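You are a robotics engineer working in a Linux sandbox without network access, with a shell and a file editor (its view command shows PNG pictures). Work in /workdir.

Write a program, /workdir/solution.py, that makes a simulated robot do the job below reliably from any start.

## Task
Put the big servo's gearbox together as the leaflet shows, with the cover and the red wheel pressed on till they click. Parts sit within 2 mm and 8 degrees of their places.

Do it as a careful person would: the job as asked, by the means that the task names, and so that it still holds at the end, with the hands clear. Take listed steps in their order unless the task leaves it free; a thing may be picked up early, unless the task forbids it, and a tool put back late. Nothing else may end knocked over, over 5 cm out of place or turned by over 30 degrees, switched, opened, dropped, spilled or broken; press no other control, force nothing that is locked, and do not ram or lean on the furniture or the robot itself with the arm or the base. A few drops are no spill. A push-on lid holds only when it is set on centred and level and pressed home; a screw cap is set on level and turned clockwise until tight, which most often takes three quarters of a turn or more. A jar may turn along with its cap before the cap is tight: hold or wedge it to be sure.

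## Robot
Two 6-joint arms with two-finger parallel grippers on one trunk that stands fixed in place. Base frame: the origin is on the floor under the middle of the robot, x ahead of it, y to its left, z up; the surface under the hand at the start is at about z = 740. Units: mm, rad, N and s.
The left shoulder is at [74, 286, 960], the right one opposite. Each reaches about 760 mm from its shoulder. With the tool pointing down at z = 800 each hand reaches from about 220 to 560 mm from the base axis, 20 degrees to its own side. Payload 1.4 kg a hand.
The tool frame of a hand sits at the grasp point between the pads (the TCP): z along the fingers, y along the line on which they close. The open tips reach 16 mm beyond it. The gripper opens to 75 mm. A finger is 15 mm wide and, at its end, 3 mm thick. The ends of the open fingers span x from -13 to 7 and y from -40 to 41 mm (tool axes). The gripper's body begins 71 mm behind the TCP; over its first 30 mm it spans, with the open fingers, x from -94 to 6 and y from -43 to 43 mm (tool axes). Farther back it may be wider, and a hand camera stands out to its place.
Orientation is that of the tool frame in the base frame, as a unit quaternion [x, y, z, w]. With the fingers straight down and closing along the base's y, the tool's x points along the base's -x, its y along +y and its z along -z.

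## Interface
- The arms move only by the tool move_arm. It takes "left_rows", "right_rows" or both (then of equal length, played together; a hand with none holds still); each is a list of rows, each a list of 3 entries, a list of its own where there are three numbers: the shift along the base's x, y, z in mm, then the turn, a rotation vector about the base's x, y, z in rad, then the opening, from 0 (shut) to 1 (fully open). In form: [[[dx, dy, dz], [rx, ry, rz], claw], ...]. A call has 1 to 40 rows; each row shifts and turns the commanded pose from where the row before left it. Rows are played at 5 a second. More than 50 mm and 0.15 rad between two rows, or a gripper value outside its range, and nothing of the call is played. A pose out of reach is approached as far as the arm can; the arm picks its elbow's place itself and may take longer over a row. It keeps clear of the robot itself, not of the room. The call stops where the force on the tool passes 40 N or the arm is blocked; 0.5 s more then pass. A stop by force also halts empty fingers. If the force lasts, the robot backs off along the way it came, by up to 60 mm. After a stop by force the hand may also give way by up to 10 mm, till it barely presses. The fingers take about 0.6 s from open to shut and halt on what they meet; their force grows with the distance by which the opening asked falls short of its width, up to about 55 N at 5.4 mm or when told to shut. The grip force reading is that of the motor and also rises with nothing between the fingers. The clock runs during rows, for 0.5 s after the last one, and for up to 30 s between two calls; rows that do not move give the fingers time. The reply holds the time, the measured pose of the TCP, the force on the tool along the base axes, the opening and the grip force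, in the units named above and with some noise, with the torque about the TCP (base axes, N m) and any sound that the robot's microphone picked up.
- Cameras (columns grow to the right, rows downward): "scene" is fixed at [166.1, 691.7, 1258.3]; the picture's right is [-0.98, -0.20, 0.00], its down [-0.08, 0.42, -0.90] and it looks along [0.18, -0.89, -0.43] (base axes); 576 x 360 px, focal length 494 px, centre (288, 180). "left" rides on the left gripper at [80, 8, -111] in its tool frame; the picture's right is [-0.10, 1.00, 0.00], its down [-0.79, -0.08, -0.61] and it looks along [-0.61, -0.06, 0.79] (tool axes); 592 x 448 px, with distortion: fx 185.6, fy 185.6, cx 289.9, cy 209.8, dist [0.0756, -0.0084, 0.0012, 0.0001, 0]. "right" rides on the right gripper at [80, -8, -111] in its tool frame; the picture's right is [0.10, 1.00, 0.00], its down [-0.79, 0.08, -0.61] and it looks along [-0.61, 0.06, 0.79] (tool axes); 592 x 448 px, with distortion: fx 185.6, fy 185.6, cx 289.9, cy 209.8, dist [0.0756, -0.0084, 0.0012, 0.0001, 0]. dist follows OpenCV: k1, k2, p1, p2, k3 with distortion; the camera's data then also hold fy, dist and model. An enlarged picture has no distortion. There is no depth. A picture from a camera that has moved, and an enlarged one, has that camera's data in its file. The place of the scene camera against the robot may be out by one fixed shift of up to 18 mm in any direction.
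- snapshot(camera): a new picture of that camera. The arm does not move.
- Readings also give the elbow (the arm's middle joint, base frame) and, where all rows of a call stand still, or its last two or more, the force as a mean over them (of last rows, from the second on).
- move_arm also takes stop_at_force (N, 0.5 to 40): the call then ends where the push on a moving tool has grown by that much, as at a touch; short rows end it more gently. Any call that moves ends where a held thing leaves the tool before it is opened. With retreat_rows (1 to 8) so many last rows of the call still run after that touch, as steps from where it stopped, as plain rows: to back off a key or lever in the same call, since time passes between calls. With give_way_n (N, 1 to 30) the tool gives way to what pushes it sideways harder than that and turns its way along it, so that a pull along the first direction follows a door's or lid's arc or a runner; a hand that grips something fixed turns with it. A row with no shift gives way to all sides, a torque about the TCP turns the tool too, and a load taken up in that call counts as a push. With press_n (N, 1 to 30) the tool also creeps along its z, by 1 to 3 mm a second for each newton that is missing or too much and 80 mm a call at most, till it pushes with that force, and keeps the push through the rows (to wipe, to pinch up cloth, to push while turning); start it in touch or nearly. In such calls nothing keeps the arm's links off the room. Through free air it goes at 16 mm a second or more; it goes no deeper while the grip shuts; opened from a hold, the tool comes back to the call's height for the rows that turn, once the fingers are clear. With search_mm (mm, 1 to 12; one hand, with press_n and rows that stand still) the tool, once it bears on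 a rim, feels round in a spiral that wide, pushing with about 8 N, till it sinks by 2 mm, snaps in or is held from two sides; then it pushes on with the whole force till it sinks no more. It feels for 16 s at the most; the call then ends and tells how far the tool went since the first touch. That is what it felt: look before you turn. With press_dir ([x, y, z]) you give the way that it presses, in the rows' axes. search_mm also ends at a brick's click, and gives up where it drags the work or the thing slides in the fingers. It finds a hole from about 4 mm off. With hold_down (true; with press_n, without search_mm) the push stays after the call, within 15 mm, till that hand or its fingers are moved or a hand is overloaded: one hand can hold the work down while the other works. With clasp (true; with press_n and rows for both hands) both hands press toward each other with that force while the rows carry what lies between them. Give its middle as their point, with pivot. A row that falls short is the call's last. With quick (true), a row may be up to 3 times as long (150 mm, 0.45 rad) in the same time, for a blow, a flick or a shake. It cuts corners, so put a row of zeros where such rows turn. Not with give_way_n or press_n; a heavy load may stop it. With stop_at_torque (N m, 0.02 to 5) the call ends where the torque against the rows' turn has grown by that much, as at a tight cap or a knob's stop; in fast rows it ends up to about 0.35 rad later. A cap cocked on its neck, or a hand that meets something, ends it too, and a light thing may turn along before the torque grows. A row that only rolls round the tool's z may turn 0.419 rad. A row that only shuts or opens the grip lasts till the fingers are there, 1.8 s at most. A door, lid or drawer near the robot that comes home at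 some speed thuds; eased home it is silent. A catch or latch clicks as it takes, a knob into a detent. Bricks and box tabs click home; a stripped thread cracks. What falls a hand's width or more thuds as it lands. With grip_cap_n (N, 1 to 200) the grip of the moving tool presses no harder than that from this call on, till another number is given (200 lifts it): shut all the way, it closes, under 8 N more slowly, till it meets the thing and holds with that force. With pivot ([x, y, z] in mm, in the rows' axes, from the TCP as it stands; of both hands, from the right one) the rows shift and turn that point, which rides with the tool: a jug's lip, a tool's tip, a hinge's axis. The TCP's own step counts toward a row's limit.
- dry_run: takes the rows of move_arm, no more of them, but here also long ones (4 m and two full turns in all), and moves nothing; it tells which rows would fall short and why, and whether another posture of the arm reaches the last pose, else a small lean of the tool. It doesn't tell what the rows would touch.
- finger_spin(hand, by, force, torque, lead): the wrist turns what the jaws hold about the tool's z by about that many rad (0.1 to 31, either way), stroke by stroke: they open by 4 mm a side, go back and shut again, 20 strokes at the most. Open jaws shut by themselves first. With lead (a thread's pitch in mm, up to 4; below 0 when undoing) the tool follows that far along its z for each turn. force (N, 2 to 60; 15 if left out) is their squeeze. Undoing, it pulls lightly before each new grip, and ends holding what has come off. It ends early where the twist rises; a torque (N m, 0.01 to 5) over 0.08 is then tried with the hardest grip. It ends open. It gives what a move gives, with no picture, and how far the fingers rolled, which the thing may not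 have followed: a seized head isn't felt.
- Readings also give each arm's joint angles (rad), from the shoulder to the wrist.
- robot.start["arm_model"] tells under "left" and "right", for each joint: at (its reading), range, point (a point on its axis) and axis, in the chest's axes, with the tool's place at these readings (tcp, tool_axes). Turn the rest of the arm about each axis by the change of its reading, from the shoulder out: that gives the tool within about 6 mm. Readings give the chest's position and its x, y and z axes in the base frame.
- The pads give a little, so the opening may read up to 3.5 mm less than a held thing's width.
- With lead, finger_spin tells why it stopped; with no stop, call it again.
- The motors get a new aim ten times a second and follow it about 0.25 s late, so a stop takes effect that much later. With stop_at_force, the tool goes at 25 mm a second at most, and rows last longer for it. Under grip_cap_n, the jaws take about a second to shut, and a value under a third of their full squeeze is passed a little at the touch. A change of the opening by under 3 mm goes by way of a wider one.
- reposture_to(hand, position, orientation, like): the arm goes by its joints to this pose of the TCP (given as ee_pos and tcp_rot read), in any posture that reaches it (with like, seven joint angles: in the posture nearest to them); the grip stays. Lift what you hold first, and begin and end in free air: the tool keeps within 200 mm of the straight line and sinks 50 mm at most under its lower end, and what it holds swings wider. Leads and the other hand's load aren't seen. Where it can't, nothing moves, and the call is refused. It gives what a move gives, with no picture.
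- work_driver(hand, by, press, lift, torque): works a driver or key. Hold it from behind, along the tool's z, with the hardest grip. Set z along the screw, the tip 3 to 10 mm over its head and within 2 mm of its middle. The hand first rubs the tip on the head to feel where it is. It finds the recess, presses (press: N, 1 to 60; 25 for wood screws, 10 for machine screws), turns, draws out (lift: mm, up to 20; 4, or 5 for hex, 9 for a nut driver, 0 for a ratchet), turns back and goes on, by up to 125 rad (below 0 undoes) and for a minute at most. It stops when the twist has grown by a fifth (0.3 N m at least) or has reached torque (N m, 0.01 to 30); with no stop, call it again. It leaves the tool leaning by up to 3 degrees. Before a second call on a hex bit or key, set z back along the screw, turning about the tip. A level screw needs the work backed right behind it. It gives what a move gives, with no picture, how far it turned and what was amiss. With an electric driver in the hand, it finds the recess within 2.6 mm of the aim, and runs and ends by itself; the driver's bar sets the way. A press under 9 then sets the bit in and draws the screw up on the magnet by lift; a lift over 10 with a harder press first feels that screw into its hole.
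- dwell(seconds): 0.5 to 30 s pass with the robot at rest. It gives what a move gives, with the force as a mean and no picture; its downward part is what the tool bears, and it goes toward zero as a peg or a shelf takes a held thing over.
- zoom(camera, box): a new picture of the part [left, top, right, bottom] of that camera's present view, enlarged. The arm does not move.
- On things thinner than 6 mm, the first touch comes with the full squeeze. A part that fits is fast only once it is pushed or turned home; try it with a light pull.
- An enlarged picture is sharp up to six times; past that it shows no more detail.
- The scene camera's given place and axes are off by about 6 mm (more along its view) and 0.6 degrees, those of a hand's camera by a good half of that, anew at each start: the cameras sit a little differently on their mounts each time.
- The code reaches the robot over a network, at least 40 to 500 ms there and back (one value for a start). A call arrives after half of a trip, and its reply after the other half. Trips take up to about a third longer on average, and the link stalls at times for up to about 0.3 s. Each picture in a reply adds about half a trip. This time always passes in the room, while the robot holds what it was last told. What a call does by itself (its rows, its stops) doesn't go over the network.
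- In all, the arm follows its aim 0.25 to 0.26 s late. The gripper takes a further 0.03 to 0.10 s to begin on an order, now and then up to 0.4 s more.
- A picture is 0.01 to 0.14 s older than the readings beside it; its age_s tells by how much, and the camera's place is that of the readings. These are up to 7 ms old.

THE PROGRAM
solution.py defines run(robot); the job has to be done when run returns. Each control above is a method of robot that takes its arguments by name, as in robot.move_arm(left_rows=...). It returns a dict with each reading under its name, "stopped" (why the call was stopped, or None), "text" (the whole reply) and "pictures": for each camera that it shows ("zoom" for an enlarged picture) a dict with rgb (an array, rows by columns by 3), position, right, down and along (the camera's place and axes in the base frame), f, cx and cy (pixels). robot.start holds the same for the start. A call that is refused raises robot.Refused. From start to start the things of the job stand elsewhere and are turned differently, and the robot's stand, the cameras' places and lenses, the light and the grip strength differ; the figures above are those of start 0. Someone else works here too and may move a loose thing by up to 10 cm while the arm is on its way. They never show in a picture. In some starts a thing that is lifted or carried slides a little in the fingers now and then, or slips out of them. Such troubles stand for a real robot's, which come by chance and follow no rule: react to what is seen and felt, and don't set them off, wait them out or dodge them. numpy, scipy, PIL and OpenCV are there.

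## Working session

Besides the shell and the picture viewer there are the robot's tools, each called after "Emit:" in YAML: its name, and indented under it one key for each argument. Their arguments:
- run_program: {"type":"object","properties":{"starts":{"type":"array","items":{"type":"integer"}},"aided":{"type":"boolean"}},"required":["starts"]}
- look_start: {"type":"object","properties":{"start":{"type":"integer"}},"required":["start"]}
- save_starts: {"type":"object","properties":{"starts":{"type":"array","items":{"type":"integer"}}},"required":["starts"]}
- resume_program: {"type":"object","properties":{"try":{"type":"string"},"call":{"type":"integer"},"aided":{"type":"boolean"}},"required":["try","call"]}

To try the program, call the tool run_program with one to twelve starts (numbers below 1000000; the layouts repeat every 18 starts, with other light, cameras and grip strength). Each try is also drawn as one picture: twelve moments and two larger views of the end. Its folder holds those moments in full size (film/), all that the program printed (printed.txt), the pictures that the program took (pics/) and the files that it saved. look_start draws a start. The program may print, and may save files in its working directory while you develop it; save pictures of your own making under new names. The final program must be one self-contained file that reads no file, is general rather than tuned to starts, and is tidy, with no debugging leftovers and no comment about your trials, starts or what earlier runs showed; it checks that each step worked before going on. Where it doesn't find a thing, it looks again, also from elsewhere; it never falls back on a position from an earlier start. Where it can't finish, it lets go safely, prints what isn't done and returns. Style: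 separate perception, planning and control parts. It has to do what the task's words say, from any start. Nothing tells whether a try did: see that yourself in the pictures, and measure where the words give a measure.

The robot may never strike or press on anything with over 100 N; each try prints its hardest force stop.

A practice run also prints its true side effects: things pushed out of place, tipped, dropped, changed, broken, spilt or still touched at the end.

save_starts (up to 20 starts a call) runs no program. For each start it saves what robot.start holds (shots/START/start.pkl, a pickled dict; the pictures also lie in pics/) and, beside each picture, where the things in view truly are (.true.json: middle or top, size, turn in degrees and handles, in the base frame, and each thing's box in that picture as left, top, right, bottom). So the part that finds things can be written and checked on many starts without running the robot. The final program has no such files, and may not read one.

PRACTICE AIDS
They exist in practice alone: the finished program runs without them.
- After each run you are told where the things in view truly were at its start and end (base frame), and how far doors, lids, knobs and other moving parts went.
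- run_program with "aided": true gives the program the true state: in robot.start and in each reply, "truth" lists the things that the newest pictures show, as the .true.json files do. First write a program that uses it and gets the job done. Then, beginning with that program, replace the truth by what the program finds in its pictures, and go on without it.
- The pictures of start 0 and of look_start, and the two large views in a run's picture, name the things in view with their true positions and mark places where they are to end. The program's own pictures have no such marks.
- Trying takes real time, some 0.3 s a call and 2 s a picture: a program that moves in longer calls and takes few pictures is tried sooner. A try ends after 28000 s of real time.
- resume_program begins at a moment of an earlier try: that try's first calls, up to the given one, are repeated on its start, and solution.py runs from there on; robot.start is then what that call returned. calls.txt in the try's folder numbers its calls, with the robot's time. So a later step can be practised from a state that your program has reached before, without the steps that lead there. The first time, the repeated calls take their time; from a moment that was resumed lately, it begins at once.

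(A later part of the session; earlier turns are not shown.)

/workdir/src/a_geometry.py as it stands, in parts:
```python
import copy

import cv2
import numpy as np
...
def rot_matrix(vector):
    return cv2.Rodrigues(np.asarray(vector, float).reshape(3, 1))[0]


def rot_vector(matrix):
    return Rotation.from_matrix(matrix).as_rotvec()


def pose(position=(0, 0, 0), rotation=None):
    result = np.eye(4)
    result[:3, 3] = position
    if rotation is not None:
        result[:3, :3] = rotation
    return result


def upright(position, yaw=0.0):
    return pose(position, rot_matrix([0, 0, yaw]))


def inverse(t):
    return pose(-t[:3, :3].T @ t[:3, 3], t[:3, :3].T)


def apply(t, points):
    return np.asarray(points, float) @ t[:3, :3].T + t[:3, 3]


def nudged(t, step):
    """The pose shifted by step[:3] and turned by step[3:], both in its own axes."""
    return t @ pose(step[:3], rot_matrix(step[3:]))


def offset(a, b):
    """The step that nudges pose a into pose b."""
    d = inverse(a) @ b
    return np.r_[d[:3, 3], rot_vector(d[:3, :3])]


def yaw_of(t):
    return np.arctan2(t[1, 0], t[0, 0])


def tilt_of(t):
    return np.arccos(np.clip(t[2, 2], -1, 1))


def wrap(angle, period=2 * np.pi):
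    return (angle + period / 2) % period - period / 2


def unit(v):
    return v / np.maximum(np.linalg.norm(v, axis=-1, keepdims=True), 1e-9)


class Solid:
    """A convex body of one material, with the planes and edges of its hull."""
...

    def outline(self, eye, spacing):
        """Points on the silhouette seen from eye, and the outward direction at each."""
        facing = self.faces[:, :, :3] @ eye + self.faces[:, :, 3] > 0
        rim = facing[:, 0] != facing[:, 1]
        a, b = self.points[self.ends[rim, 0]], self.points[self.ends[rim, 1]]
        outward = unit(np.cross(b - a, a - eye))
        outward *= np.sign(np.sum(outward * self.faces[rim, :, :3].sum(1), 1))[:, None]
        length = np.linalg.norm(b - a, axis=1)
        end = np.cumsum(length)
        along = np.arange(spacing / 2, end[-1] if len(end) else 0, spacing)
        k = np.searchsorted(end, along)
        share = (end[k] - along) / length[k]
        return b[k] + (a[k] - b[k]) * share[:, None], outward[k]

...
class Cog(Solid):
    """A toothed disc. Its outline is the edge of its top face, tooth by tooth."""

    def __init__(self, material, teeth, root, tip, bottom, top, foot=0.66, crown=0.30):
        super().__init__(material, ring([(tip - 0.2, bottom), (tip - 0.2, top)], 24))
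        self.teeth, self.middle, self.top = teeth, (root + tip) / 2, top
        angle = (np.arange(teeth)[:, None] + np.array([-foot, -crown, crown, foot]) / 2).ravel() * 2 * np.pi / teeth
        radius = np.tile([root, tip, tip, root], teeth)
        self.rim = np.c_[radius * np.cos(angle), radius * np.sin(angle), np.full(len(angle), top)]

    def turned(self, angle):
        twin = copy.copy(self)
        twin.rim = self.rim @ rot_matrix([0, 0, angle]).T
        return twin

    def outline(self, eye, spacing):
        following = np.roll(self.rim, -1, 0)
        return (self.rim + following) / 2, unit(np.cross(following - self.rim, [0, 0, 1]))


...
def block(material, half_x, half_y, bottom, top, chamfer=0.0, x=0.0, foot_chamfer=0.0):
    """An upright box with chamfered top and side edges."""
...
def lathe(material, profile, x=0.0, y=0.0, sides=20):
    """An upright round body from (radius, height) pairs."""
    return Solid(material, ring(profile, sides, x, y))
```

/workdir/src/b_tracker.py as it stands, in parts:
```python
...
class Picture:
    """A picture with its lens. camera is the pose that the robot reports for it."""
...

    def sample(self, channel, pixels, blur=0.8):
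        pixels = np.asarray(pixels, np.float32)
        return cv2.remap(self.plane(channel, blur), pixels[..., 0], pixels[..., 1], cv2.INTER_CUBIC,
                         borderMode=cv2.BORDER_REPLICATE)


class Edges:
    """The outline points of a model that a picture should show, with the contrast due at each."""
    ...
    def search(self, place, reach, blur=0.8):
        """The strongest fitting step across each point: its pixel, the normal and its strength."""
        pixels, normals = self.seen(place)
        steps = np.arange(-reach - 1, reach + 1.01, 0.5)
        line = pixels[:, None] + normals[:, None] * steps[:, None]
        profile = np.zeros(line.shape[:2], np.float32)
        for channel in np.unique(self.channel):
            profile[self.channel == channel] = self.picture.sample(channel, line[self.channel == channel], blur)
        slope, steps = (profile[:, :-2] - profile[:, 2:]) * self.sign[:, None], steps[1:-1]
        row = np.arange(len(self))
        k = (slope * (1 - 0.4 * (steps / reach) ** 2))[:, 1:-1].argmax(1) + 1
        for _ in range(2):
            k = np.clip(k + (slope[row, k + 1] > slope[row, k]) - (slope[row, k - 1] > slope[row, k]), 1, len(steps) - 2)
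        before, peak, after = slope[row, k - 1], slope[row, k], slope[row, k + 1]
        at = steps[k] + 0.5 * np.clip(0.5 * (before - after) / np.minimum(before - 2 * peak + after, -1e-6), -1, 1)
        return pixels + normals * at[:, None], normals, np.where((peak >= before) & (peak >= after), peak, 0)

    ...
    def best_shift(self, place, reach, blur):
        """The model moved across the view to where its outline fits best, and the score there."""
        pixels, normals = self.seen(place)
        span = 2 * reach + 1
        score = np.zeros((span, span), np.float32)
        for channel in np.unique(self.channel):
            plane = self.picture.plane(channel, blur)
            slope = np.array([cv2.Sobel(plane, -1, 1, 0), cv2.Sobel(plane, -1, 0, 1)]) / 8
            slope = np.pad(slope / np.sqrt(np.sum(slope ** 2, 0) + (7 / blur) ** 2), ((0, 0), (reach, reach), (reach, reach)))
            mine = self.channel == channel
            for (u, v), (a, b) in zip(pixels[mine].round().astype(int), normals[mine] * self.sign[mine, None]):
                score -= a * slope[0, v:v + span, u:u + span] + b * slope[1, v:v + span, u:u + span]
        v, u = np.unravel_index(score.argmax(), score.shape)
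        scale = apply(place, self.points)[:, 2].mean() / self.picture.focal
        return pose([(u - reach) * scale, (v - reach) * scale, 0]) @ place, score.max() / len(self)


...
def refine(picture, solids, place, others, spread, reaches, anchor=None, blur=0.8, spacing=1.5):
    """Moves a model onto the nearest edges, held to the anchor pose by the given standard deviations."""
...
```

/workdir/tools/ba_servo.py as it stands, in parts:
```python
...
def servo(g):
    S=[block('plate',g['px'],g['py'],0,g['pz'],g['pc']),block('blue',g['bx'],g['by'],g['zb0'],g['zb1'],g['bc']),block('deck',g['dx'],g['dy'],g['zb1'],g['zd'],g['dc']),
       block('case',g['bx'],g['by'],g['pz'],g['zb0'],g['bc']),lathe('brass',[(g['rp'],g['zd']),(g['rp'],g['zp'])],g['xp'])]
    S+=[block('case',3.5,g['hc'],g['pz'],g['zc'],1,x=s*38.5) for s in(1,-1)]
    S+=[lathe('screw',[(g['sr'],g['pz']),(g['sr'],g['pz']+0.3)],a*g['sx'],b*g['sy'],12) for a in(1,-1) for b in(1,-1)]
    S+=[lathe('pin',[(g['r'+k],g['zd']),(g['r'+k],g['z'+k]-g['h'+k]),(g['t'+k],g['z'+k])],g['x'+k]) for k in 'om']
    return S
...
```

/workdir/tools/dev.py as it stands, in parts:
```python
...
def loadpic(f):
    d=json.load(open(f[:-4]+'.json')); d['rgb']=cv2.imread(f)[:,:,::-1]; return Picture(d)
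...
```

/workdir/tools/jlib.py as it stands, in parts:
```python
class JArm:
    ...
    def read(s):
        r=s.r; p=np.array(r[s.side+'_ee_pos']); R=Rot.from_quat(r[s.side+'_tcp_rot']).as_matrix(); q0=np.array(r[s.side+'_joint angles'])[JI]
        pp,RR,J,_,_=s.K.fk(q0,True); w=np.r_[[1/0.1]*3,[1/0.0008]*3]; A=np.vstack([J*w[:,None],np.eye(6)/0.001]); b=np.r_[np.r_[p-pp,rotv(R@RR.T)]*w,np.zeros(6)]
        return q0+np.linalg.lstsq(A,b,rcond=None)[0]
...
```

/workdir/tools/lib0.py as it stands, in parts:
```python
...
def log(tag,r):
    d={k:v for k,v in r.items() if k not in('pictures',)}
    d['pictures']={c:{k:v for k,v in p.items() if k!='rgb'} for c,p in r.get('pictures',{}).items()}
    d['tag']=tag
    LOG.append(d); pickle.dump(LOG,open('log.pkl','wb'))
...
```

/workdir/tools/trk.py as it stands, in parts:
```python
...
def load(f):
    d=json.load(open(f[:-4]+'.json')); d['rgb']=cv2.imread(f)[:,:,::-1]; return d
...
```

View /workdir/view/a.png

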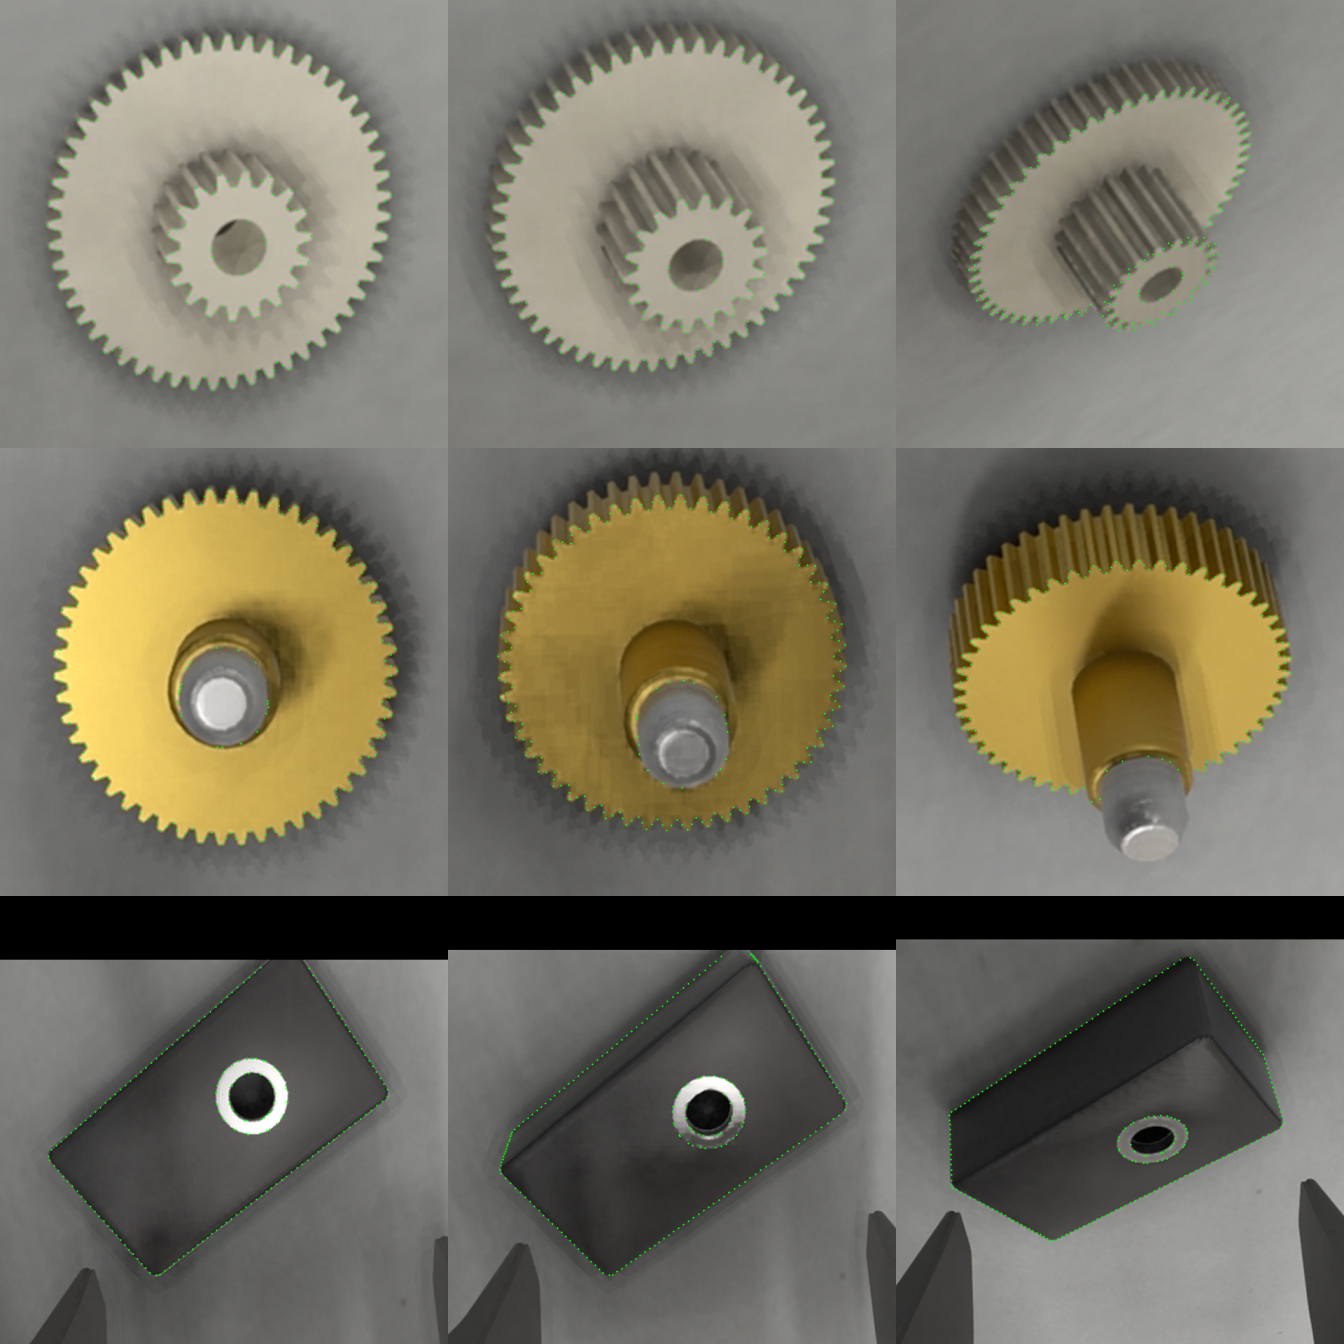

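```bash
cd /workdir && python3 - <<'EOF'
s=open('src/a_geometry.py').read()
a=s.index('    def turned(self, angle):'); b=s.index('    def outline(self, eye, spacing):\n        following')
s=s[:a]+s[b:]
s=s.replace('import copy\n\n','').replace("        self.teeth, self.middle, self.top = teeth, (root + tip) / 2, top\n","")
s=s.replace("foot=0.66, crown=0.30","foot=0.62, crown=0.34")
open('src/a_geometry.py','w').write(s)
s=open('src/b_tracker.py').read()
s=s.replace('''            plane = self.picture.plane(channel, blur)
            slope = np.array([cv2.Sobel(plane, -1, 1, 0), cv2.Sobel(plane, -1, 0, 1)]) / 8
            slope = np.pad(slope / np.sqrt(np.sum(slope ** 2, 0) + (7 / blur) ** 2), ((0, 0), (reach, reach), (reach, reach)))
''','''            slope = self.picture.slope(channel, blur, reach)
''')
s=s.replace('''    def sample(self, channel''','''    def slope(self, channel, blur, border):
        """The direction of the channel's gradient, fading where it is weak, with a border of zeros."""
        if (channel, blur, border) not in self._planes:
            plane = self.plane(channel, blur)
            slope = np.array([cv2.Sobel(plane, -1, 1, 0), cv2.Sobel(plane, -1, 0, 1)]) / 8
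            slope /= np.sqrt(np.sum(slope ** 2, 0) + (7 / blur) ** 2)
            self._planes[channel, blur, border] = np.pad(slope, ((0, 0), (border, border), (border, border)))
        return self._planes[channel, blur, border]

    def sample(self, channel''')
s=s.replace('''        pixels, normals = self.seen(place)
        span = 2 * reach + 1''','''        if len(self) < 12:
            return place, -1.0
        pixels, normals = self.seen(place)
        pixels = np.clip(pixels, 0, self.picture.size - 1)
        span = 2 * reach + 1''')
s+='''

def match(picture, model, guesses, others, spread, slack):
    """The best fit of a model near any of the guessed poses, which may be off by slack mm across the view."""
    scale = picture.focal / guesses[0][2, 3]
    reach = int(min(slack * scale + 2, 200))
    blur = max(model.grain * scale, 0.8)
    trials = []
    for guess in guesses:
        edges = Edges(picture, model.solids, guess, others, model.spacing)
        for turn in model.turns:
            place = nudged(guess, [0, 0, 0, 0, 0, turn])
            trials.append((Edges(picture, model.solids, place, others, model.spacing) if turn else edges).best_shift(place, reach, blur))
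    trials.sort(key=lambda trial: -trial[1])
    reaches = [int(np.ceil(share * blur + 1)) for share in (2.5, 2, 1.3, 0.8)] + [2]
    fits = []
    for place, _ in trials[:model.finalists]:
        fits.append(refine(picture, model.solids, place, others, spread, reaches, spacing=model.spacing))
        if fits[-1].share > 0.9:
            break
    return max(fits, key=lambda fit: fit.share)
'''
open('src/b_tracker.py','w').write(s)
EOF
cat > src/c_models.py <<'EOF'


# ======================================================================================
# Perception: the shapes of the servo, its parts and the fingers
# ======================================================================================

BENCH = 740.0
DECK = 51.2
MIDDLE_PIN, OUTPUT_PIN = 9.0, -10.1


class Model:
    """Solids in a frame whose origin is the middle of the underside.

    grain is the size of the finest detail that the search has to tell apart, and turns are the
    trial angles that cover one period of the teeth or holes.
    """

    def __init__(self, name, solids, grain, turns=(0.0,), spacing=1.0, finalists=3):
        self.name, self.solids, self.grain, self.turns = name, solids, grain, turns
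        self.spacing, self.finalists = spacing, finalists
        points = np.vstack([solid.points for solid in solids])
        self.height = points[:, 2].max()
        self.radius = np.linalg.norm(points[:, :2], axis=1).max()

    def at(self, place):
        return [(solid, place) for solid in self.solids]


def around(period, count):
    return tuple(wrap(np.arange(count) * period / count, period))


def servo_solids():
    solids = [block("plate", 56.05, 32, 0, 7.1, 1), block("case", 35, 19, 7.1, 23.7, 0.76),
              block("blue", 35, 18.96, 23.72, 44.93, 0.76), block("deck", 31.88, 15.72, 44.93, DECK, 1.57),
              lathe("brass", [(3.13, DECK), (3.13, 54.8)], 25.15),
              lathe("pin", [(2.44, DECK), (2.44, 59.0), (1.2, 61.0)], OUTPUT_PIN),
              lathe("pin", [(1.74, DECK), (1.74, 60.1), (1.0, 61.8)], MIDDLE_PIN)]
    solids += [block("case", 3.5, 14.3, 7.1, 25.3, 1, x) for x in (-38.5, 38.5)]
    return solids + [lathe("screw", [(3.06, 7.1), (3.06, 7.4)], x, y, 12) for x in (-48.2, 48.2) for y in (-24.1, 24.1)]


def nylon_solids(k=1.0):
    return [Cog("nylon", 52, 11.55 * k, 12.5 * k, 0, 3.3 * k), lathe("nylon", [(5.08 * k, 3.3 * k), (5.08 * k, 11.1 * k)]),
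            lathe("bore", [(1.87 * k, 11.1 * k), (1.87 * k, 11.2 * k)])]


def brass_solids(k=1.0):
    return [Cog("brass", 50, 12.57 * k, 13.5 * k, 5.8, 11.1, 0.55, 0.4), lathe("brass", [(4.14 * k, 0), (4.14 * k, 11.1 + 9.7 * k)]),
            lathe("pin", [(3.25 * k, 11.1 + 9.7 * k), (3.25 * k, 11.1 + 13.8 * k), (2.0 * k, 11.1 + 15.9 * k)])]


def cover_solids():
    return [block("cover", 35, 18.9, 0, 22.15, 1.16), lathe("ring", [(7.9, 22.1), (7.9, 22.6)], OUTPUT_PIN, sides=32),
            lathe("hole", [(5.05, 22.6), (5.05, 22.65)], OUTPUT_PIN, sides=32)]


def wheel_solids():
    holes = [(0, 0, 1.5)] + [(11 * np.cos(a), 11 * np.sin(a), 1.3) for a in np.arange(12) * np.pi / 6]
    return ([lathe("red", [(15, 6.9), (15, 11)], sides=48), lathe("red", [(7.35, 0), (7.35, 6.9)])]
            + [lathe("hole", [(r, 11), (r, 11.1)], x, y, 8) for x, y, r in holes])


SERVO = Model("servo", servo_solids(), 0.6, spacing=1.5)
NYLON = Model("nylon gear", nylon_solids(), 0.16, around(2 * np.pi / 52, 3))
BRASS = Model("output gear", brass_solids(), 0.16, around(2 * np.pi / 50, 3))
COVER = Model("cover", cover_solids(), 0.6)
WHEEL = Model("red wheel", wheel_solids(), 0.35, around(np.pi / 6, 6))

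FINGERTIP, PAD_MIDDLE = 16.0, -2.0
FINGER_SECTIONS = [  # z, front x, back x, then y beyond half the opening: inner and outer front, outer and inner back
    (FINGERTIP, 4.46, -8.33, -0.1, 2.8, 2.8, 0.0), (-11.28, 4.69, -32.23, 0.44, 7.52, 3.17, 0.87),
    (-46.29, 4.46, -59.66, 2.3, 22.28, 16.62, 2.6), (-62.0, 6.5, -90.0, 3.1, 23.9, 23.9, 5.2)]


def fingers(width):
    """Both fingers in the tool frame."""
    rims = [[(x, width / 2 + y, z) for x, y in zip((front, front, back, back), ys)] for z, front, back, *ys in FINGER_SECTIONS]
    return Model("fingers", [Solid("finger", np.array(a + b) * [1, side, 1]) for side in (1, -1) for a, b in zip(rims, rims[1:])], 0.6)
EOF
cat > src/d_kinematics.py <<'EOF'


# ======================================================================================
# Perception: where the hands and their cameras truly are
# ======================================================================================

SIDES = ("left", "right")
JOINTS = [0, 1, 3, 4, 5, 6]


class Chain:
    """The six joints of one arm."""

    def __init__(self, start, side):
        model = start["arm_model"][side]
        chest = pose(start["chest position"], Rotation.from_matrix(np.array(start["chest axes"], float).T).as_matrix())
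        self.home = np.array(model["at"])[JOINTS]
        self.range = np.array(model["range"])[JOINTS]
        self.points = apply(chest, np.array(model["point"])[JOINTS])
        self.axes = unit(np.array(model["axis"])[JOINTS] @ chest[:3, :3].T)
        self.tool = chest @ pose(model["tcp"], Rotation.from_matrix(np.array(model["tool_axes"]).T).as_matrix())

    def links(self, joints):
        """The tool's pose, and a point on each joint's axis with that axis."""
        frame, points, axes = np.eye(4), [], []
        for point, axis, turn in zip(self.points, self.axes, joints - self.home):
            points.append(apply(frame, point))
            axes.append(frame[:3, :3] @ axis)
            rotation = rot_matrix(axis * turn)
            frame = frame @ pose(point - rotation @ point, rotation)
        return frame @ self.tool, np.array(points), np.array(axes)

    def forward(self, joints):
        return self.links(joints)[0]

    def jacobian(self, joints, point=None):
        """The tool's pose, and the shift of a point on it with its turn, in base axes, per rad of each joint."""
        tool, points, axes = self.links(joints)
        point = tool[:3, 3] if point is None else point
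        return tool, np.vstack([np.cross(axes, point - points).T, axes.T])

    def solve(self, target, joints):
        """The joint angles for a tool pose, found from the given ones, or None if it is out of reach."""
        joints = np.array(joints, float)
        scale = np.array([1, 1, 1, 200, 200, 200])
        for _ in range(30):
            tool, jacobian = self.jacobian(joints)
            miss = np.r_[target[:3, 3] - tool[:3, 3], rot_vector(target[:3, :3] @ tool[:3, :3].T)] * scale
            if np.abs(miss).max() < 0.01:
                return joints
            jacobian *= scale[:, None]
            step = np.linalg.solve(jacobian.T @ jacobian + np.eye(6), jacobian.T @ miss)
            joints += step * min(1, 0.4 / np.abs(step).max())
        return None

    def margin(self, joints):
        """How far the joints are from their nearest stop."""
        return min((joints - self.range[:, 0]).min(), (self.range[:, 1] - joints).min())


def tool_reading(reply, side):
    return pose(reply[side + "_ee_pos"], Rotation.from_quat(reply[side + "_tcp_rot"]).as_matrix())


class Calibration:
    """Estimates each joint's zero error, each camera's mount and the servo's place from all sightings."""

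    SPREAD = np.r_[[0.05] * 6, [3.0] * 3, [0.007] * 3]
    ARM_NOISE = np.diag(np.square([0.7, 0.7, 0.7, 0.004, 0.004, 0.004]))
    FINGER_NOISE = np.diag(np.square([0.2, 0.2, 0.2, 0.003, 0.003, 0.003]))

    def __init__(self, start):
        self.chains = {side: Chain(start, side) for side in SIDES}
        self.given_mounts = {side: inverse(tool_reading(start, side)) @ Picture(start["pictures"][side]).camera for side in SIDES}
        self.errors = {side: np.zeros(12) for side in SIDES}
        self.servo = None
        self.sightings = []

    def zeros(self, side):
        return self.errors[side][:6]

    def mount(self, side):
        return nudged(self.given_mounts[side], self.errors[side][6:])

    def tool(self, side, joints):
        return self.chains[side].forward(joints + self.zeros(side))

    def camera(self, side, joints):
        return self.tool(side, joints) @ self.mount(side)

    def add(self, side, joints, fit, of_servo):
        """Takes in a sighting of the servo or of the hand's own fingers."""
        noise = np.linalg.inv(fit.weight + np.diag([1e-2] * 3 + [1e2] * 3)) + (self.ARM_NOISE if of_servo else self.FINGER_NOISE)
        self.sightings.append((side, joints, fit.place, np.linalg.inv(noise), of_servo))
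        if of_servo and self.servo is None:
            seen = self.camera(side, joints) @ fit.place
            self.servo = upright([seen[0, 3], seen[1, 3], BENCH], yaw_of(seen))
        for _ in range(3):
            self._improve()

    def _improve(self):
        values = np.r_[self.errors["left"], self.errors["right"], 0, 0, 0 if self.servo is None else self.servo[2, 3] - BENCH, 0]
        normal = np.diag(1 / np.square(np.r_[self.SPREAD, self.SPREAD, 100, 100, 1.0, 1]))
        pull = -normal @ values
        for side, joints, place, weight, of_servo in self.sightings:
            first = 12 * SIDES.index(side)
            jacobian = np.zeros((6, 28))
            turn = place[:3, :3].T
            jacobian[:3, first + 6:first + 12] = turn @ np.c_[np.eye(3), np.cross(np.eye(3), place[:3, 3]).T]
            jacobian[3:, first + 9:first + 12] = turn
            if of_servo:
                seen = self.camera(side, joints) @ place
                arm = self.chains[side].jacobian(joints + self.zeros(side), seen[:3, 3])[1]
                jacobian[:, first:first + 6] = np.vstack([seen[:3, :3].T @ arm[:3], seen[:3, :3].T @ arm[3:]])
                jacobian[[0, 1, 2, 5], [24, 25, 26, 27]] = -1
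                miss = offset(seen, self.servo)
            else:
                miss = offset(self.mount(side) @ place, np.eye(4))
            weight = weight / (1 + miss @ weight @ miss / 40)
            normal += jacobian.T @ weight @ jacobian
            pull += jacobian.T @ weight @ miss
        step = np.linalg.solve(normal, pull)
        self.errors = {"left": self.errors["left"] + step[:12], "right": self.errors["right"] + step[12:24]}
        if self.servo is not None:
            self.servo = nudged(self.servo, np.r_[step[24:27], 0, 0, step[27]])
EOF
cat > tools/cal5.py <<'EOF'
exec(open('/workdir/tools/dev.py').read())
import time
st=pickle.load(open('shots/0/start.pkl','rb')); C=Calibration(st)
def joints(side,pic,q0): return C.chains[side].solve(pic.camera@inverse(C.given_mounts[side]),q0)
f=sorted(glob.glob('runs/009_start0/pics/*zoom.png'))
for i,side,w in((0,'left',75),(2,'left',30.1),(5,'right',74.8),(7,'right',30.3)):
    pic=loadpic(f[i]); t=time.time(); fit=match(pic,fingers(w),[inverse(C.mount(side))],(),(3,3,3,.007,.007,.007),8); C.add(side,None,fit,False); print(side,fit.share,fit.count,C.errors[side][6:]*[1,1,1,1e3,1e3,1e3],time.time()-t)
L=pickle.load(open('runs/005_start0/log.pkl','rb')); LG=[{**a,**d} for a,d in zip(L,L[1:]) if 'zoom' in d['pictures']]
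f=sorted(glob.glob('runs/005_start0/pics/*zoom.png')); print(len(f),len(LG)); rest=[]
for d,x in zip(LG,f):
    side=d['side']; pic=loadpic(x); q=joints(side,pic,np.array(d[side+'_joint angles'])[JOINTS])
    if d['tag']!='servo': rest.append((d['tag'],side,pic,q)); continue
    S=upright([383,-19,740],1.575) if C.servo is None else C.servo; g=inverse(C.camera(side,q))@S; t=time.time()
    fit=match(pic,SERVO,[g],fingers(75).at(inverse(C.mount(side))),(10,10,10,.06,.06,.06),20); t1=time.time(); C.add(side,q,fit,True)
    print(side,round(fit.share,2),fit.count,offset(g,fit.place)*[1,1,1,57,57,57],C.servo[:3,3],round(t1-t,2),round(time.time()-t1,2))
print(C.errors['left']*1000,C.errors['right']*1000)
for tag,side,pic,q in rest:
  for k in(1,1.05):
    M,p,y={'wheel':(WHEEL,[459,-116,740],0),'nylon':(Model('n',nylon_solids(k),.16,NYLON.turns),[366,-244,740],0),'outpu':(Model('b',brass_solids(k),.16,BRASS.turns),[247,86,740],0),'cover':(COVER,[244,-28,740],np.radians(208))}[[n for n in('wheel','nylon','outpu','cover') if n in tag][0]]
    if k>1 and M in(WHEEL,COVER): continue
    g=inverse(C.camera(side,q))@upright(p,y); t=time.time(); fit=match(pic,M,[pose(g[:3,3]*s,g[:3,:3]) for s in(1,.97,1.03,.94)],(),(4,4,4,.02,.02,.1),8); W=C.camera(side,q)@fit.place
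    print(tag,k,side,round(fit.share,2),fit.count,W[:3,3]-p,round(np.degrees(tilt_of(W)),2),round(time.time()-t,2))
EOF
python3 tools/cal5.py
```

```text
left 0.9773584905660377 265 [-0.78  2.76 -2.04  0.07 -0.28  2.07] 0.12711620330810547
left 0.8913043478260869 322 [-0.73  2.79 -2.09  0.22 -0.65  2.47] 0.1323857307434082
right 0.9803149606299213 254 [-2.6   0.64  2.31  0.48 -5.01 -1.63] 0.12678861618041992
right 0.8630573248407644 314 [-2.36  0.65  1.83  0.34 -6.49 -1.55] 0.12999796867370605
36 36
right 0.96 512 [-5.79 -3.97  1.54 -0.36 -1.57 -0.39] [383.73 -32.87 739.99] 0.33 0.01
right 0.98 515 [1.81 2.63 0.07 0.33 0.21 0.43] [382.51 -35.11 739.99] 0.32 0.01
right 0.96 478 [ 1.21 -1.43  2.76  0.07  1.38 -0.54] [379.74 -37.36 740.34] 0.31 0.01
right 0.96 652 [ 1.83 -1.59  1.52  0.58 -0.18  0.08] [379.51 -31.54 740.29] 0.33 0.02
right 0.93 652 [ 2.    0.98  0.04  0.43 -0.1   0.37] [380.91 -32.1  740.33] 0.32 0.02
right 0.84 451 [-0.21 -0.92 -0.13 -0.48 -0.2  -0.24] [378.74 -30.09 740.21] 0.31 0.02
right 0.97 422 [-0.62  0.25 -0.07 -0.37  0.04 -0.62] [378.98 -30.2  740.26] 0.3 0.02
right 0.98 402 [ 0.62  1.58 -1.24 -0.05  0.16 -0.12] [376.51 -26.64 740.2 ] 0.3 0.03
right 0.95 478 [ 1.5   2.16 -0.59  0.12  0.09  0.27] [374.84 -24.84 740.22] 0.31 0.03
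right 0.94 609 [0.99 0.44 1.18 0.21 0.24 0.35] [376.96 -26.72 740.18] 0.32 0.03
right 0.94 395 [-0.26  1.07  1.25 -0.13  0.23  0.12] [379.79 -30.26 740.12] 0.3 0.03
right 0.92 328 [ 0.15  2.51 -0.05 -0.15  0.09  0.06] [379.85 -30.59 740.07] 0.29 0.04
left 0.43 494 [ 4.39 -5.95  4.38  1.07  1.74  1.47] [379.52 -30.17 740.08] 0.34 0.04
left 0.98 506 [-3.3   6.67 -0.81  3.12  0.28  1.55] [379.9  -30.46 740.02] 0.31 0.04
left 0.98 390 [-5.    6.48 -2.45  2.77  0.87  0.51] [382.11 -32.78 740.08] 0.31 0.04
left 0.91 513 [-1.2   2.22  0.02  0.78 -0.07  0.36] [382.53 -33.36 740.35] 0.37 0.05
left 0.93 540 [-0.89 -0.04  0.51  0.16 -0.17 -0.03] [383.02 -34.   740.38] 0.36 0.06
left 0.92 515 [-1.26  1.9   1.5  -0.24  0.08 -0.15] [382.76 -33.67 740.37] 0.34 0.05
left 0.91 494 [ 0.8   1.45 -0.09  0.14  0.21  0.28] [383.04 -33.93 740.41] 0.37 0.06
left 0.97 440 [1.12 1.52 0.06 0.18 0.04 0.24] [383.31 -34.19 740.6 ] 0.32 0.06
left 0.96 464 [ 0.9   3.44 -0.6  -0.36 -0.1  -0.17] [383.26 -34.12 740.51] 0.31 0.06
[   38.29    -8.17    16.87   -42.74    67.62   -36.74 -1032.73  3077.16 -2356.69     3.6      1.54     3.  ] [  -11.69   -11.13    28.59    -3.63    12.13     2.3  -1565.73   444.72  1409.4     -0.51   -13.11    -2.8 ]
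wheel 1 right 0.91 208 [-3.63 -4.92 -3.2 ] 0.25 0.73
wheel 1 right 0.09 208 [-10.71  -3.33   2.12] 0.16 0.84
wheel 1 right 0.16 212 [-2.06 -5.03 -2.07] 0.64 0.8
nylon 1 right 1.0 220 [-11.48  -4.63   8.26] 0.81 0.29
nylon 1.05 right 1.0 221 [-9.49 -4.33  0.88] 0.77 0.27
nylon 1 right 1.0 220 [-12.23  -6.1    7.45] 0.47 0.31
nylon 1.05 right 1.0 221 [-8.6 -5.8  1. ] 0.45 0.27
nylon 1 right 0.91 206 [-16.96  -5.7    4.9 ] 0.45 0.24
nylon 1.05 right 0.9 210 [-10.31  -5.04   0.62] 0.47 0.23Traceback (most recent call last):
  File "/workdir/tools/cal5.py", line 19, in <module>
    M,p,y={'wheel':(WHEEL,[459,-116,740],0),'nylon':(Model('n',nylon_solids(k),.16,NYLON.turns),[366,-244,740],0),'outpu':(Model('b',brass_solids(k),.16,BRASS.turns),[247,86,740],0),'cover':(COVER,[244,-28,740],np.radians(208))}[[n for n in('wheel','nylon','outpu','cover') if n in tag][0]]
                                                                                                                                                                                                                                     ~~~~~~~~~~~~~~~~~~~~~~~~~~~~~~~~~~~~~~~~~~~~~~~~~~~~~~~~~^^^
IndexError: list index out of range
```

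```bash
cd /workdir && python3 - <<'EOF'
import pickle
L=pickle.load(open('runs/005_start0/log.pkl','rb')); print(sorted({d['tag'] for d in L}))
EOF
sed -i "s/\[\[n for n in('wheel','nylon','outpu','cover') if n in tag\]\[0\]\]/[([n for n in('wheel','nylon','outpu','cover') if n in tag]+['outpu'])[0]]/; s/.02,.02,.1),8)/.02,.02,.1),16)/" tools/cal5.py && python3 tools/cal5.py | tail -22
```

```text
['cover', 'go', 'nylon', 'out', 'servo', 'wheel']
[   38.29    -8.17    16.87   -42.74    67.62   -36.74 -1032.73  3077.16 -2356.69     3.6      1.54     3.  ] [  -11.69   -11.13    28.59    -3.63    12.13     2.3  -1565.73   444.72  1409.4     -0.51   -13.11    -2.8 ]
wheel 1 right 0.91 208 [-3.63 -4.92 -3.2 ] 0.25 1.74
wheel 1 right 0.79 208 [-10.18 -13.12  -2.04] 0.22 1.96
wheel 1 right 0.98 211 [-10.39 -13.58  -1.49] 0.14 1.56
nylon 1 right 1.0 220 [-11.48  -4.63   8.26] 0.81 0.9
nylon 1.05 right 1.0 221 [-9.49 -4.33  0.88] 0.77 0.81
nylon 1 right 1.0 220 [-12.23  -6.1    7.45] 0.47 0.83
nylon 1.05 right 1.0 221 [-8.6 -5.8  1. ] 0.45 0.82
nylon 1 right 0.91 206 [-16.96  -5.7    4.9 ] 0.45 0.63
nylon 1.05 right 0.9 210 [-10.31  -5.04   0.62] 0.47 0.62
out 1 left 1.0 229 [-0.56  1.61 10.  ] 1.15 0.63
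out 1.05 left 0.99 230 [-0.39  0.66  1.98] 1.19 0.62
out 1 left 1.0 229 [-0.74  2.69  8.42] 0.63 0.67
out 1.05 left 0.99 230 [0.57 0.07 1.05] 0.61 0.68
out 1 left 0.98 192 [-3.16  7.01  5.59] 0.52 0.58
out 1.05 left 0.98 193 [-0.24  1.56  0.24] 0.51 0.83
cover 1 left 1.0 285 [-4.75 -1.04 -1.23] 1.12 0.21
cover 1 left 0.97 323 [-2.51 -1.79 -1.1 ] 0.6 0.27
cover 1 left 0.89 338 [-2.78 -2.03 -0.07] 1.04 0.55
cover 1 left 0.98 296 [-1.28  0.46 -0.88] 1.25 0.42
cover 1 left 0.94 338 [-3.15  5.65 -1.08] 0.53 0.25
cover 1 left 0.97 338 [-4.39  4.38 -0.26] 0.63 0.23
```

```bash
cd /workdir && python3 -c "import matplotlib; print(matplotlib.__version__)"; python3 - <<'EOF'
import pickle,numpy as np,collections
np.set_printoptions(precision=1,suppress=True,linewidth=200)
for r in('007_start0','008_start0'):
    L=pickle.load(open(f'runs/{r}/log.pkl','rb')); print(r,len(L),collections.Counter(d['tag'] for d in L))
EOF
head -c 3000 runs/008_start0/printed.txt; head -20 runs/008_start0/calls.txt
```

```text
007_start0 196 Counter({'s0-': 16, 's1-': 16, 's2-': 16, 's3-': 16, 's4-': 16, 's5-': 16, 's0+': 12, 's1+': 12, 's2+': 12, 's3+': 12, 's4+': 12, 's5+': 12, 'still': 10, 'dither': 6, 'go': 2, 'ramp1': 2, 'ramp2': 2, 'ramp4': 2, 'ramp8': 2, 'ramp16': 2})
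008_start0 97 Counter({'dither': 5, 'rad0': 3, 'j1_0': 3, 'j2_0': 3, 'j3_0': 3, 'j4_0': 3, 'go': 2, 'rad1': 2, 'rad2': 2, 'rad3': 2, 'rad4': 2, 'rad5': 2, 'rad6': 2, 'rad7': 2, 'rad-1': 2, 'rad-2': 2, 'rad-3': 2, 'rad-4': 2, 'rad-5': 2, 'rad-6': 2, 'rad-7': 2, 'rad-8': 2, 'j1_1': 2, 'j1_2': 2, 'j1_3': 2, 'j2_1': 2, 'j2_2': 2, 'j2_3': 2, 'j3_1': 2, 'j3_2': 2, 'j3_3': 2, 'j4_1': 2, 'j4_2': 2, 'j4_3': 2, 'rad8': 1, 'j1_4': 1, 'j1_-1': 1, 'j1_-2': 1, 'j1_-3': 1, 'j1_-4': 1, 'j2_4': 1, 'j2_-1': 1, 'j2_-2': 1, 'j2_-3': 1, 'j2_-4': 1, 'j3_4': 1, 'j3_-1': 1, 'j3_-2': 1, 'j3_-3': 1, 'j3_-4': 1, 'j4_4': 1, 'j4_-1': 1, 'j4_-2': 1, 'j4_-3': 1, 'j4_-4': 1})
1 2.6 s move_arm
2 5.1 s move_arm
3 9.4 s move_arm
4 14.5 s move_arm
5 19.7 s move_arm
6 25.0 s move_arm
7 30.1 s move_arm
8 35.2 s move_arm
9 40.4 s move_arm
10 45.5 s move_arm
11 50.6 s move_arm
12 55.8 s move_arm
13 61.0 s move_arm
14 66.0 s move_arm
15 71.2 s move_arm
16 76.4 s move_arm
17 81.5 s move_arm
18 86.6 s move_arm
19 91.7 s move_arm
20 97.0 s move_armTraceback (most recent call last):
  File "<string>", line 1, in <module>
    import matplotlib; print(matplotlib.__version__)
    ^^^^^^^^^^^^^^^^^
ModuleNotFoundError: No module named 'matplotlib'
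```

```bash
cd /workdir && python3 - <<'EOF'
import pickle,numpy as np,collections
np.set_printoptions(precision=1,suppress=True,linewidth=200)
for r in('007_start0','007_start1'):
    L=pickle.load(open(f'runs/{r}/log.pkl','rb'))
    for j in range(6):
        D=[d for d in L if d['tag'][:2]==f's{j}']; q0=D[0]['qc'][j]
        print(r,j,' '.join(f"{(d['qc'][j]-q0)*1e3:.0f}:{(d['q'][j]-q0)*1e3:.1f}" for d in D))
    for d in L:
        if d['tag'][:4] in('ramp','dith'): print(d['tag'],(d['q']-d['qc'])*1e3)
EOF
```

```text
007_start0 0 0:-4.4 1:-3.6 2:-3.0 4:-2.4 5:-2.3 6:-0.4 7:0.1 9:2.2 10:2.6 11:4.2 12:5.3 14:5.7 12:5.9 11:6.0 10:5.7 9:6.0 7:5.1 6:5.1 5:5.1 4:4.5 2:3.1 1:1.1 0:1.0 -1:0.6 -2:0.2 -4:-0.1 -5:-1.8 -6:-2.1
007_start0 1 0:-11.5 6:-10.7 12:-10.6 19:-9.9 25:-1.6 31:-1.5 37:8.8 44:27.6 50:28.6 56:28.1 62:37.0 69:40.4 62:43.4 56:43.4 50:43.3 44:42.6 37:42.7 31:42.0 25:41.8 19:41.3 12:40.5 6:37.9 0:35.6 -6:24.0 -12:23.2 -19:22.4 -25:15.4 -31:2.4
007_start0 2 0:0.6 6:0.3 11:4.4 17:6.1 22:11.4 28:12.1 33:26.4 39:27.6 44:27.4 50:40.1 55:40.9 61:45.4 55:45.3 50:46.7 44:46.6 39:47.1 33:45.8 28:43.3 22:34.7 17:29.2 11:17.9 6:17.6 0:9.6 -5:7.5 -11:-0.2 -16:-1.4 -22:-13.8 -27:-13.3
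007_start0 3 0:-5.0 3:-5.0 6:-6.3 10:-6.3 13:11.6 16:11.4 19:11.6 23:15.3 26:15.3 29:15.0 32:14.5 36:25.3 32:24.8 29:23.1 26:23.2 23:23.8 19:22.1 16:22.0 13:21.2 10:20.7 6:14.0 3:12.4 0:12.5 -3:7.9 -6:7.7 -10:-0.8 -13:-2.3 -16:-9.4
007_start0 4 0:-4.2 3:-4.0 6:-2.6 9:-3.3 12:-2.7 15:-2.1 18:4.5 21:5.1 24:5.3 27:10.9 30:13.4 33:18.0 30:19.9 27:19.9 24:18.9 21:18.6 18:18.7 15:18.6 12:16.8 9:16.7 6:16.3 3:11.2 0:9.5 -3:9.5 -6:8.6 -9:1.8 -12:0.5 -15:0.6
007_start0 5 0:-1.4 3:-1.5 6:-1.4 9:-0.3 12:-0.0 15:-0.0 18:2.2 21:1.5 24:1.5 27:5.4 30:12.2 33:14.7 30:15.6 27:15.6 24:15.4 21:13.8 18:13.9 15:13.6 12:13.4 9:13.1 6:13.1 3:12.9 0:9.3 -3:9.0 -6:5.0 -9:2.4 -12:2.3 -15:-5.5
dither [-3.7 -6.9 10.4 -4.9 -5.6  6.6]
dither [ 0.2 -5.7  7.1 -2.7 -1.8  5.9]
dither [-1.2  5.4  5.4 -1.9 -1.5  4.5]
dither [-0.1  4.1  5.3 -3.2 -1.   3.8]
dither [-1.2  2.5 -2.1  0.7 -1.3  2.4]
dither [-2.4  1.8  5.6  0.7  4.3  1.6]
ramp1 [ -8.4 -26.4  18.  -20.8 -14.3 -20.8]
ramp1 [  6.3  43.8 -11.6  22.4  23.   20.5]
ramp2 [ -4.  -28.8  28.2 -22.5 -14.8 -16.9]
ramp2 [ 1.8 34.  -1.5 15.1 17.4 15.8]
ramp4 [ -9.1 -20.9  12.3  -9.7 -18.9 -19.7]
ramp4 [  3.5  39.8 -21.6  21.   14.7  11.9]
ramp8 [ -7.7 -31.5  33.9 -21.8 -15.  -16.7]
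ramp8 [  4.   36.4 -16.4  13.5  12.9  12.6]
ramp16 [ -9.7 -20.2   9.6  -6.7 -15.5 -18.7]
ramp16 [  5.9  36.  -15.9  15.2  15.9   7.9]
007_start1 0 0:1.4 1:1.9 2:1.9 4:3.4 5:3.5 6:4.6 7:5.1 9:5.4 10:6.4 11:6.8 12:7.2 14:7.8 12:7.6 11:7.5 10:7.2 9:5.9 7:5.1 6:4.6 5:4.5 4:3.7 2:2.2 1:2.2 0:1.6 -1:1.5 -2:1.0 -4:0.7 -5:0.7 -6:0.5
007_start1 1 0:-11.2 6:-11.5 12:-9.9 19:-8.1 25:-1.5 31:2.2 37:7.3 44:14.4 50:19.9 56:29.9 62:41.7 69:45.4 62:47.0 56:48.1 50:47.8 44:46.9 37:47.3 31:46.9 25:46.8 19:46.9 12:45.7 6:44.9 0:36.9 -6:33.8 -12:31.8 -19:28.5 -25:25.1 -31:13.9
007_start1 2 0:-7.2 6:3.9 11:5.7 17:11.4 22:13.3 28:23.3 33:20.9 39:31.8 44:28.9 50:44.0 55:50.2 61:51.5 55:54.1 50:54.4 44:53.3 39:54.6 33:51.0 28:32.3 22:31.8 17:27.6 11:21.1 6:23.3 0:14.5 -5:7.1 -11:2.4 -16:-2.8 -22:-13.3 -27:-27.3
007_start1 3 0:-1.2 3:-2.0 6:-1.1 10:-0.1 13:0.0 16:8.6 19:11.4 23:11.5 26:11.9 29:13.2 32:22.3 36:22.6 32:22.4 29:22.3 26:21.8 23:21.3 19:21.1 16:20.6 13:20.7 10:20.6 6:17.6 3:15.9 0:10.3 -3:9.1 -6:9.1 -10:7.0 -13:7.1 -16:-7.3
007_start1 4 0:1.8 3:0.7 6:2.6 9:2.6 12:2.6 15:3.9 18:3.9 21:3.9 24:7.4 27:11.9 30:11.9 33:12.0 30:12.0 27:12.2 24:12.0 21:11.8 18:9.6 15:9.8 12:10.3 9:7.7 6:7.8 3:7.9 0:7.9 -3:6.7 -6:6.7 -9:6.4 -12:4.5 -15:4.3
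007_start1 5 0:-1.9 3:-1.9 6:-1.9 9:0.2 12:0.2 15:0.3 18:6.3 21:6.3 24:12.5 27:13.1 30:13.1 33:19.3 30:19.4 27:20.4 24:19.1 21:19.1 18:19.2 15:17.4 12:17.4 9:17.4 6:17.5 3:11.5 0:10.6 -3:6.6 -6:3.6 -9:2.4 -12:-1.7 -15:-1.7
dither [ 2.6 -7.4 -1.6  4.1  7.3  4.3]
dither [ 1.3 -5.6  2.6  1.5  5.4  3.2]
dither [ 1.1 19.1 -2.5 -0.3  5.7  3. ]
dither [ 0.2 15.2 -6.6  1.5  6.2  2.5]
dither [-0.5 12.4  4.2 -5.   3.2  1.3]
dither [-0.7 10.8 -2.  -2.5  6.4  1.2]
ramp1 [ -9.5 -30.7  15.  -22.3 -20.4 -19. ]
ramp1 [  5.8  51.  -20.2  29.1  22.8  19.5]
ramp2 [ -9.6 -34.7  26.1 -27.1 -24.8 -20.2]
ramp2 [  8.3  41.2 -10.3  19.4  22.7  16.4]
ramp4 [ -8.1 -24.   23.8 -20.7 -20.2 -19.2]
ramp4 [  4.1  36.6 -12.4  14.8  14.9  12.3]
ramp8 [ -9.7 -18.4   4.6 -11.2 -18.9 -14.8]
ramp8 [  3.9  36.8 -13.6  15.5  14.9  14.5]
ramp16 [-10.1 -21.4   8.4 -14.3 -19.7 -17. ]
ramp16 [  5.9  46.9 -24.1  19.4  15.4  11.8]
```

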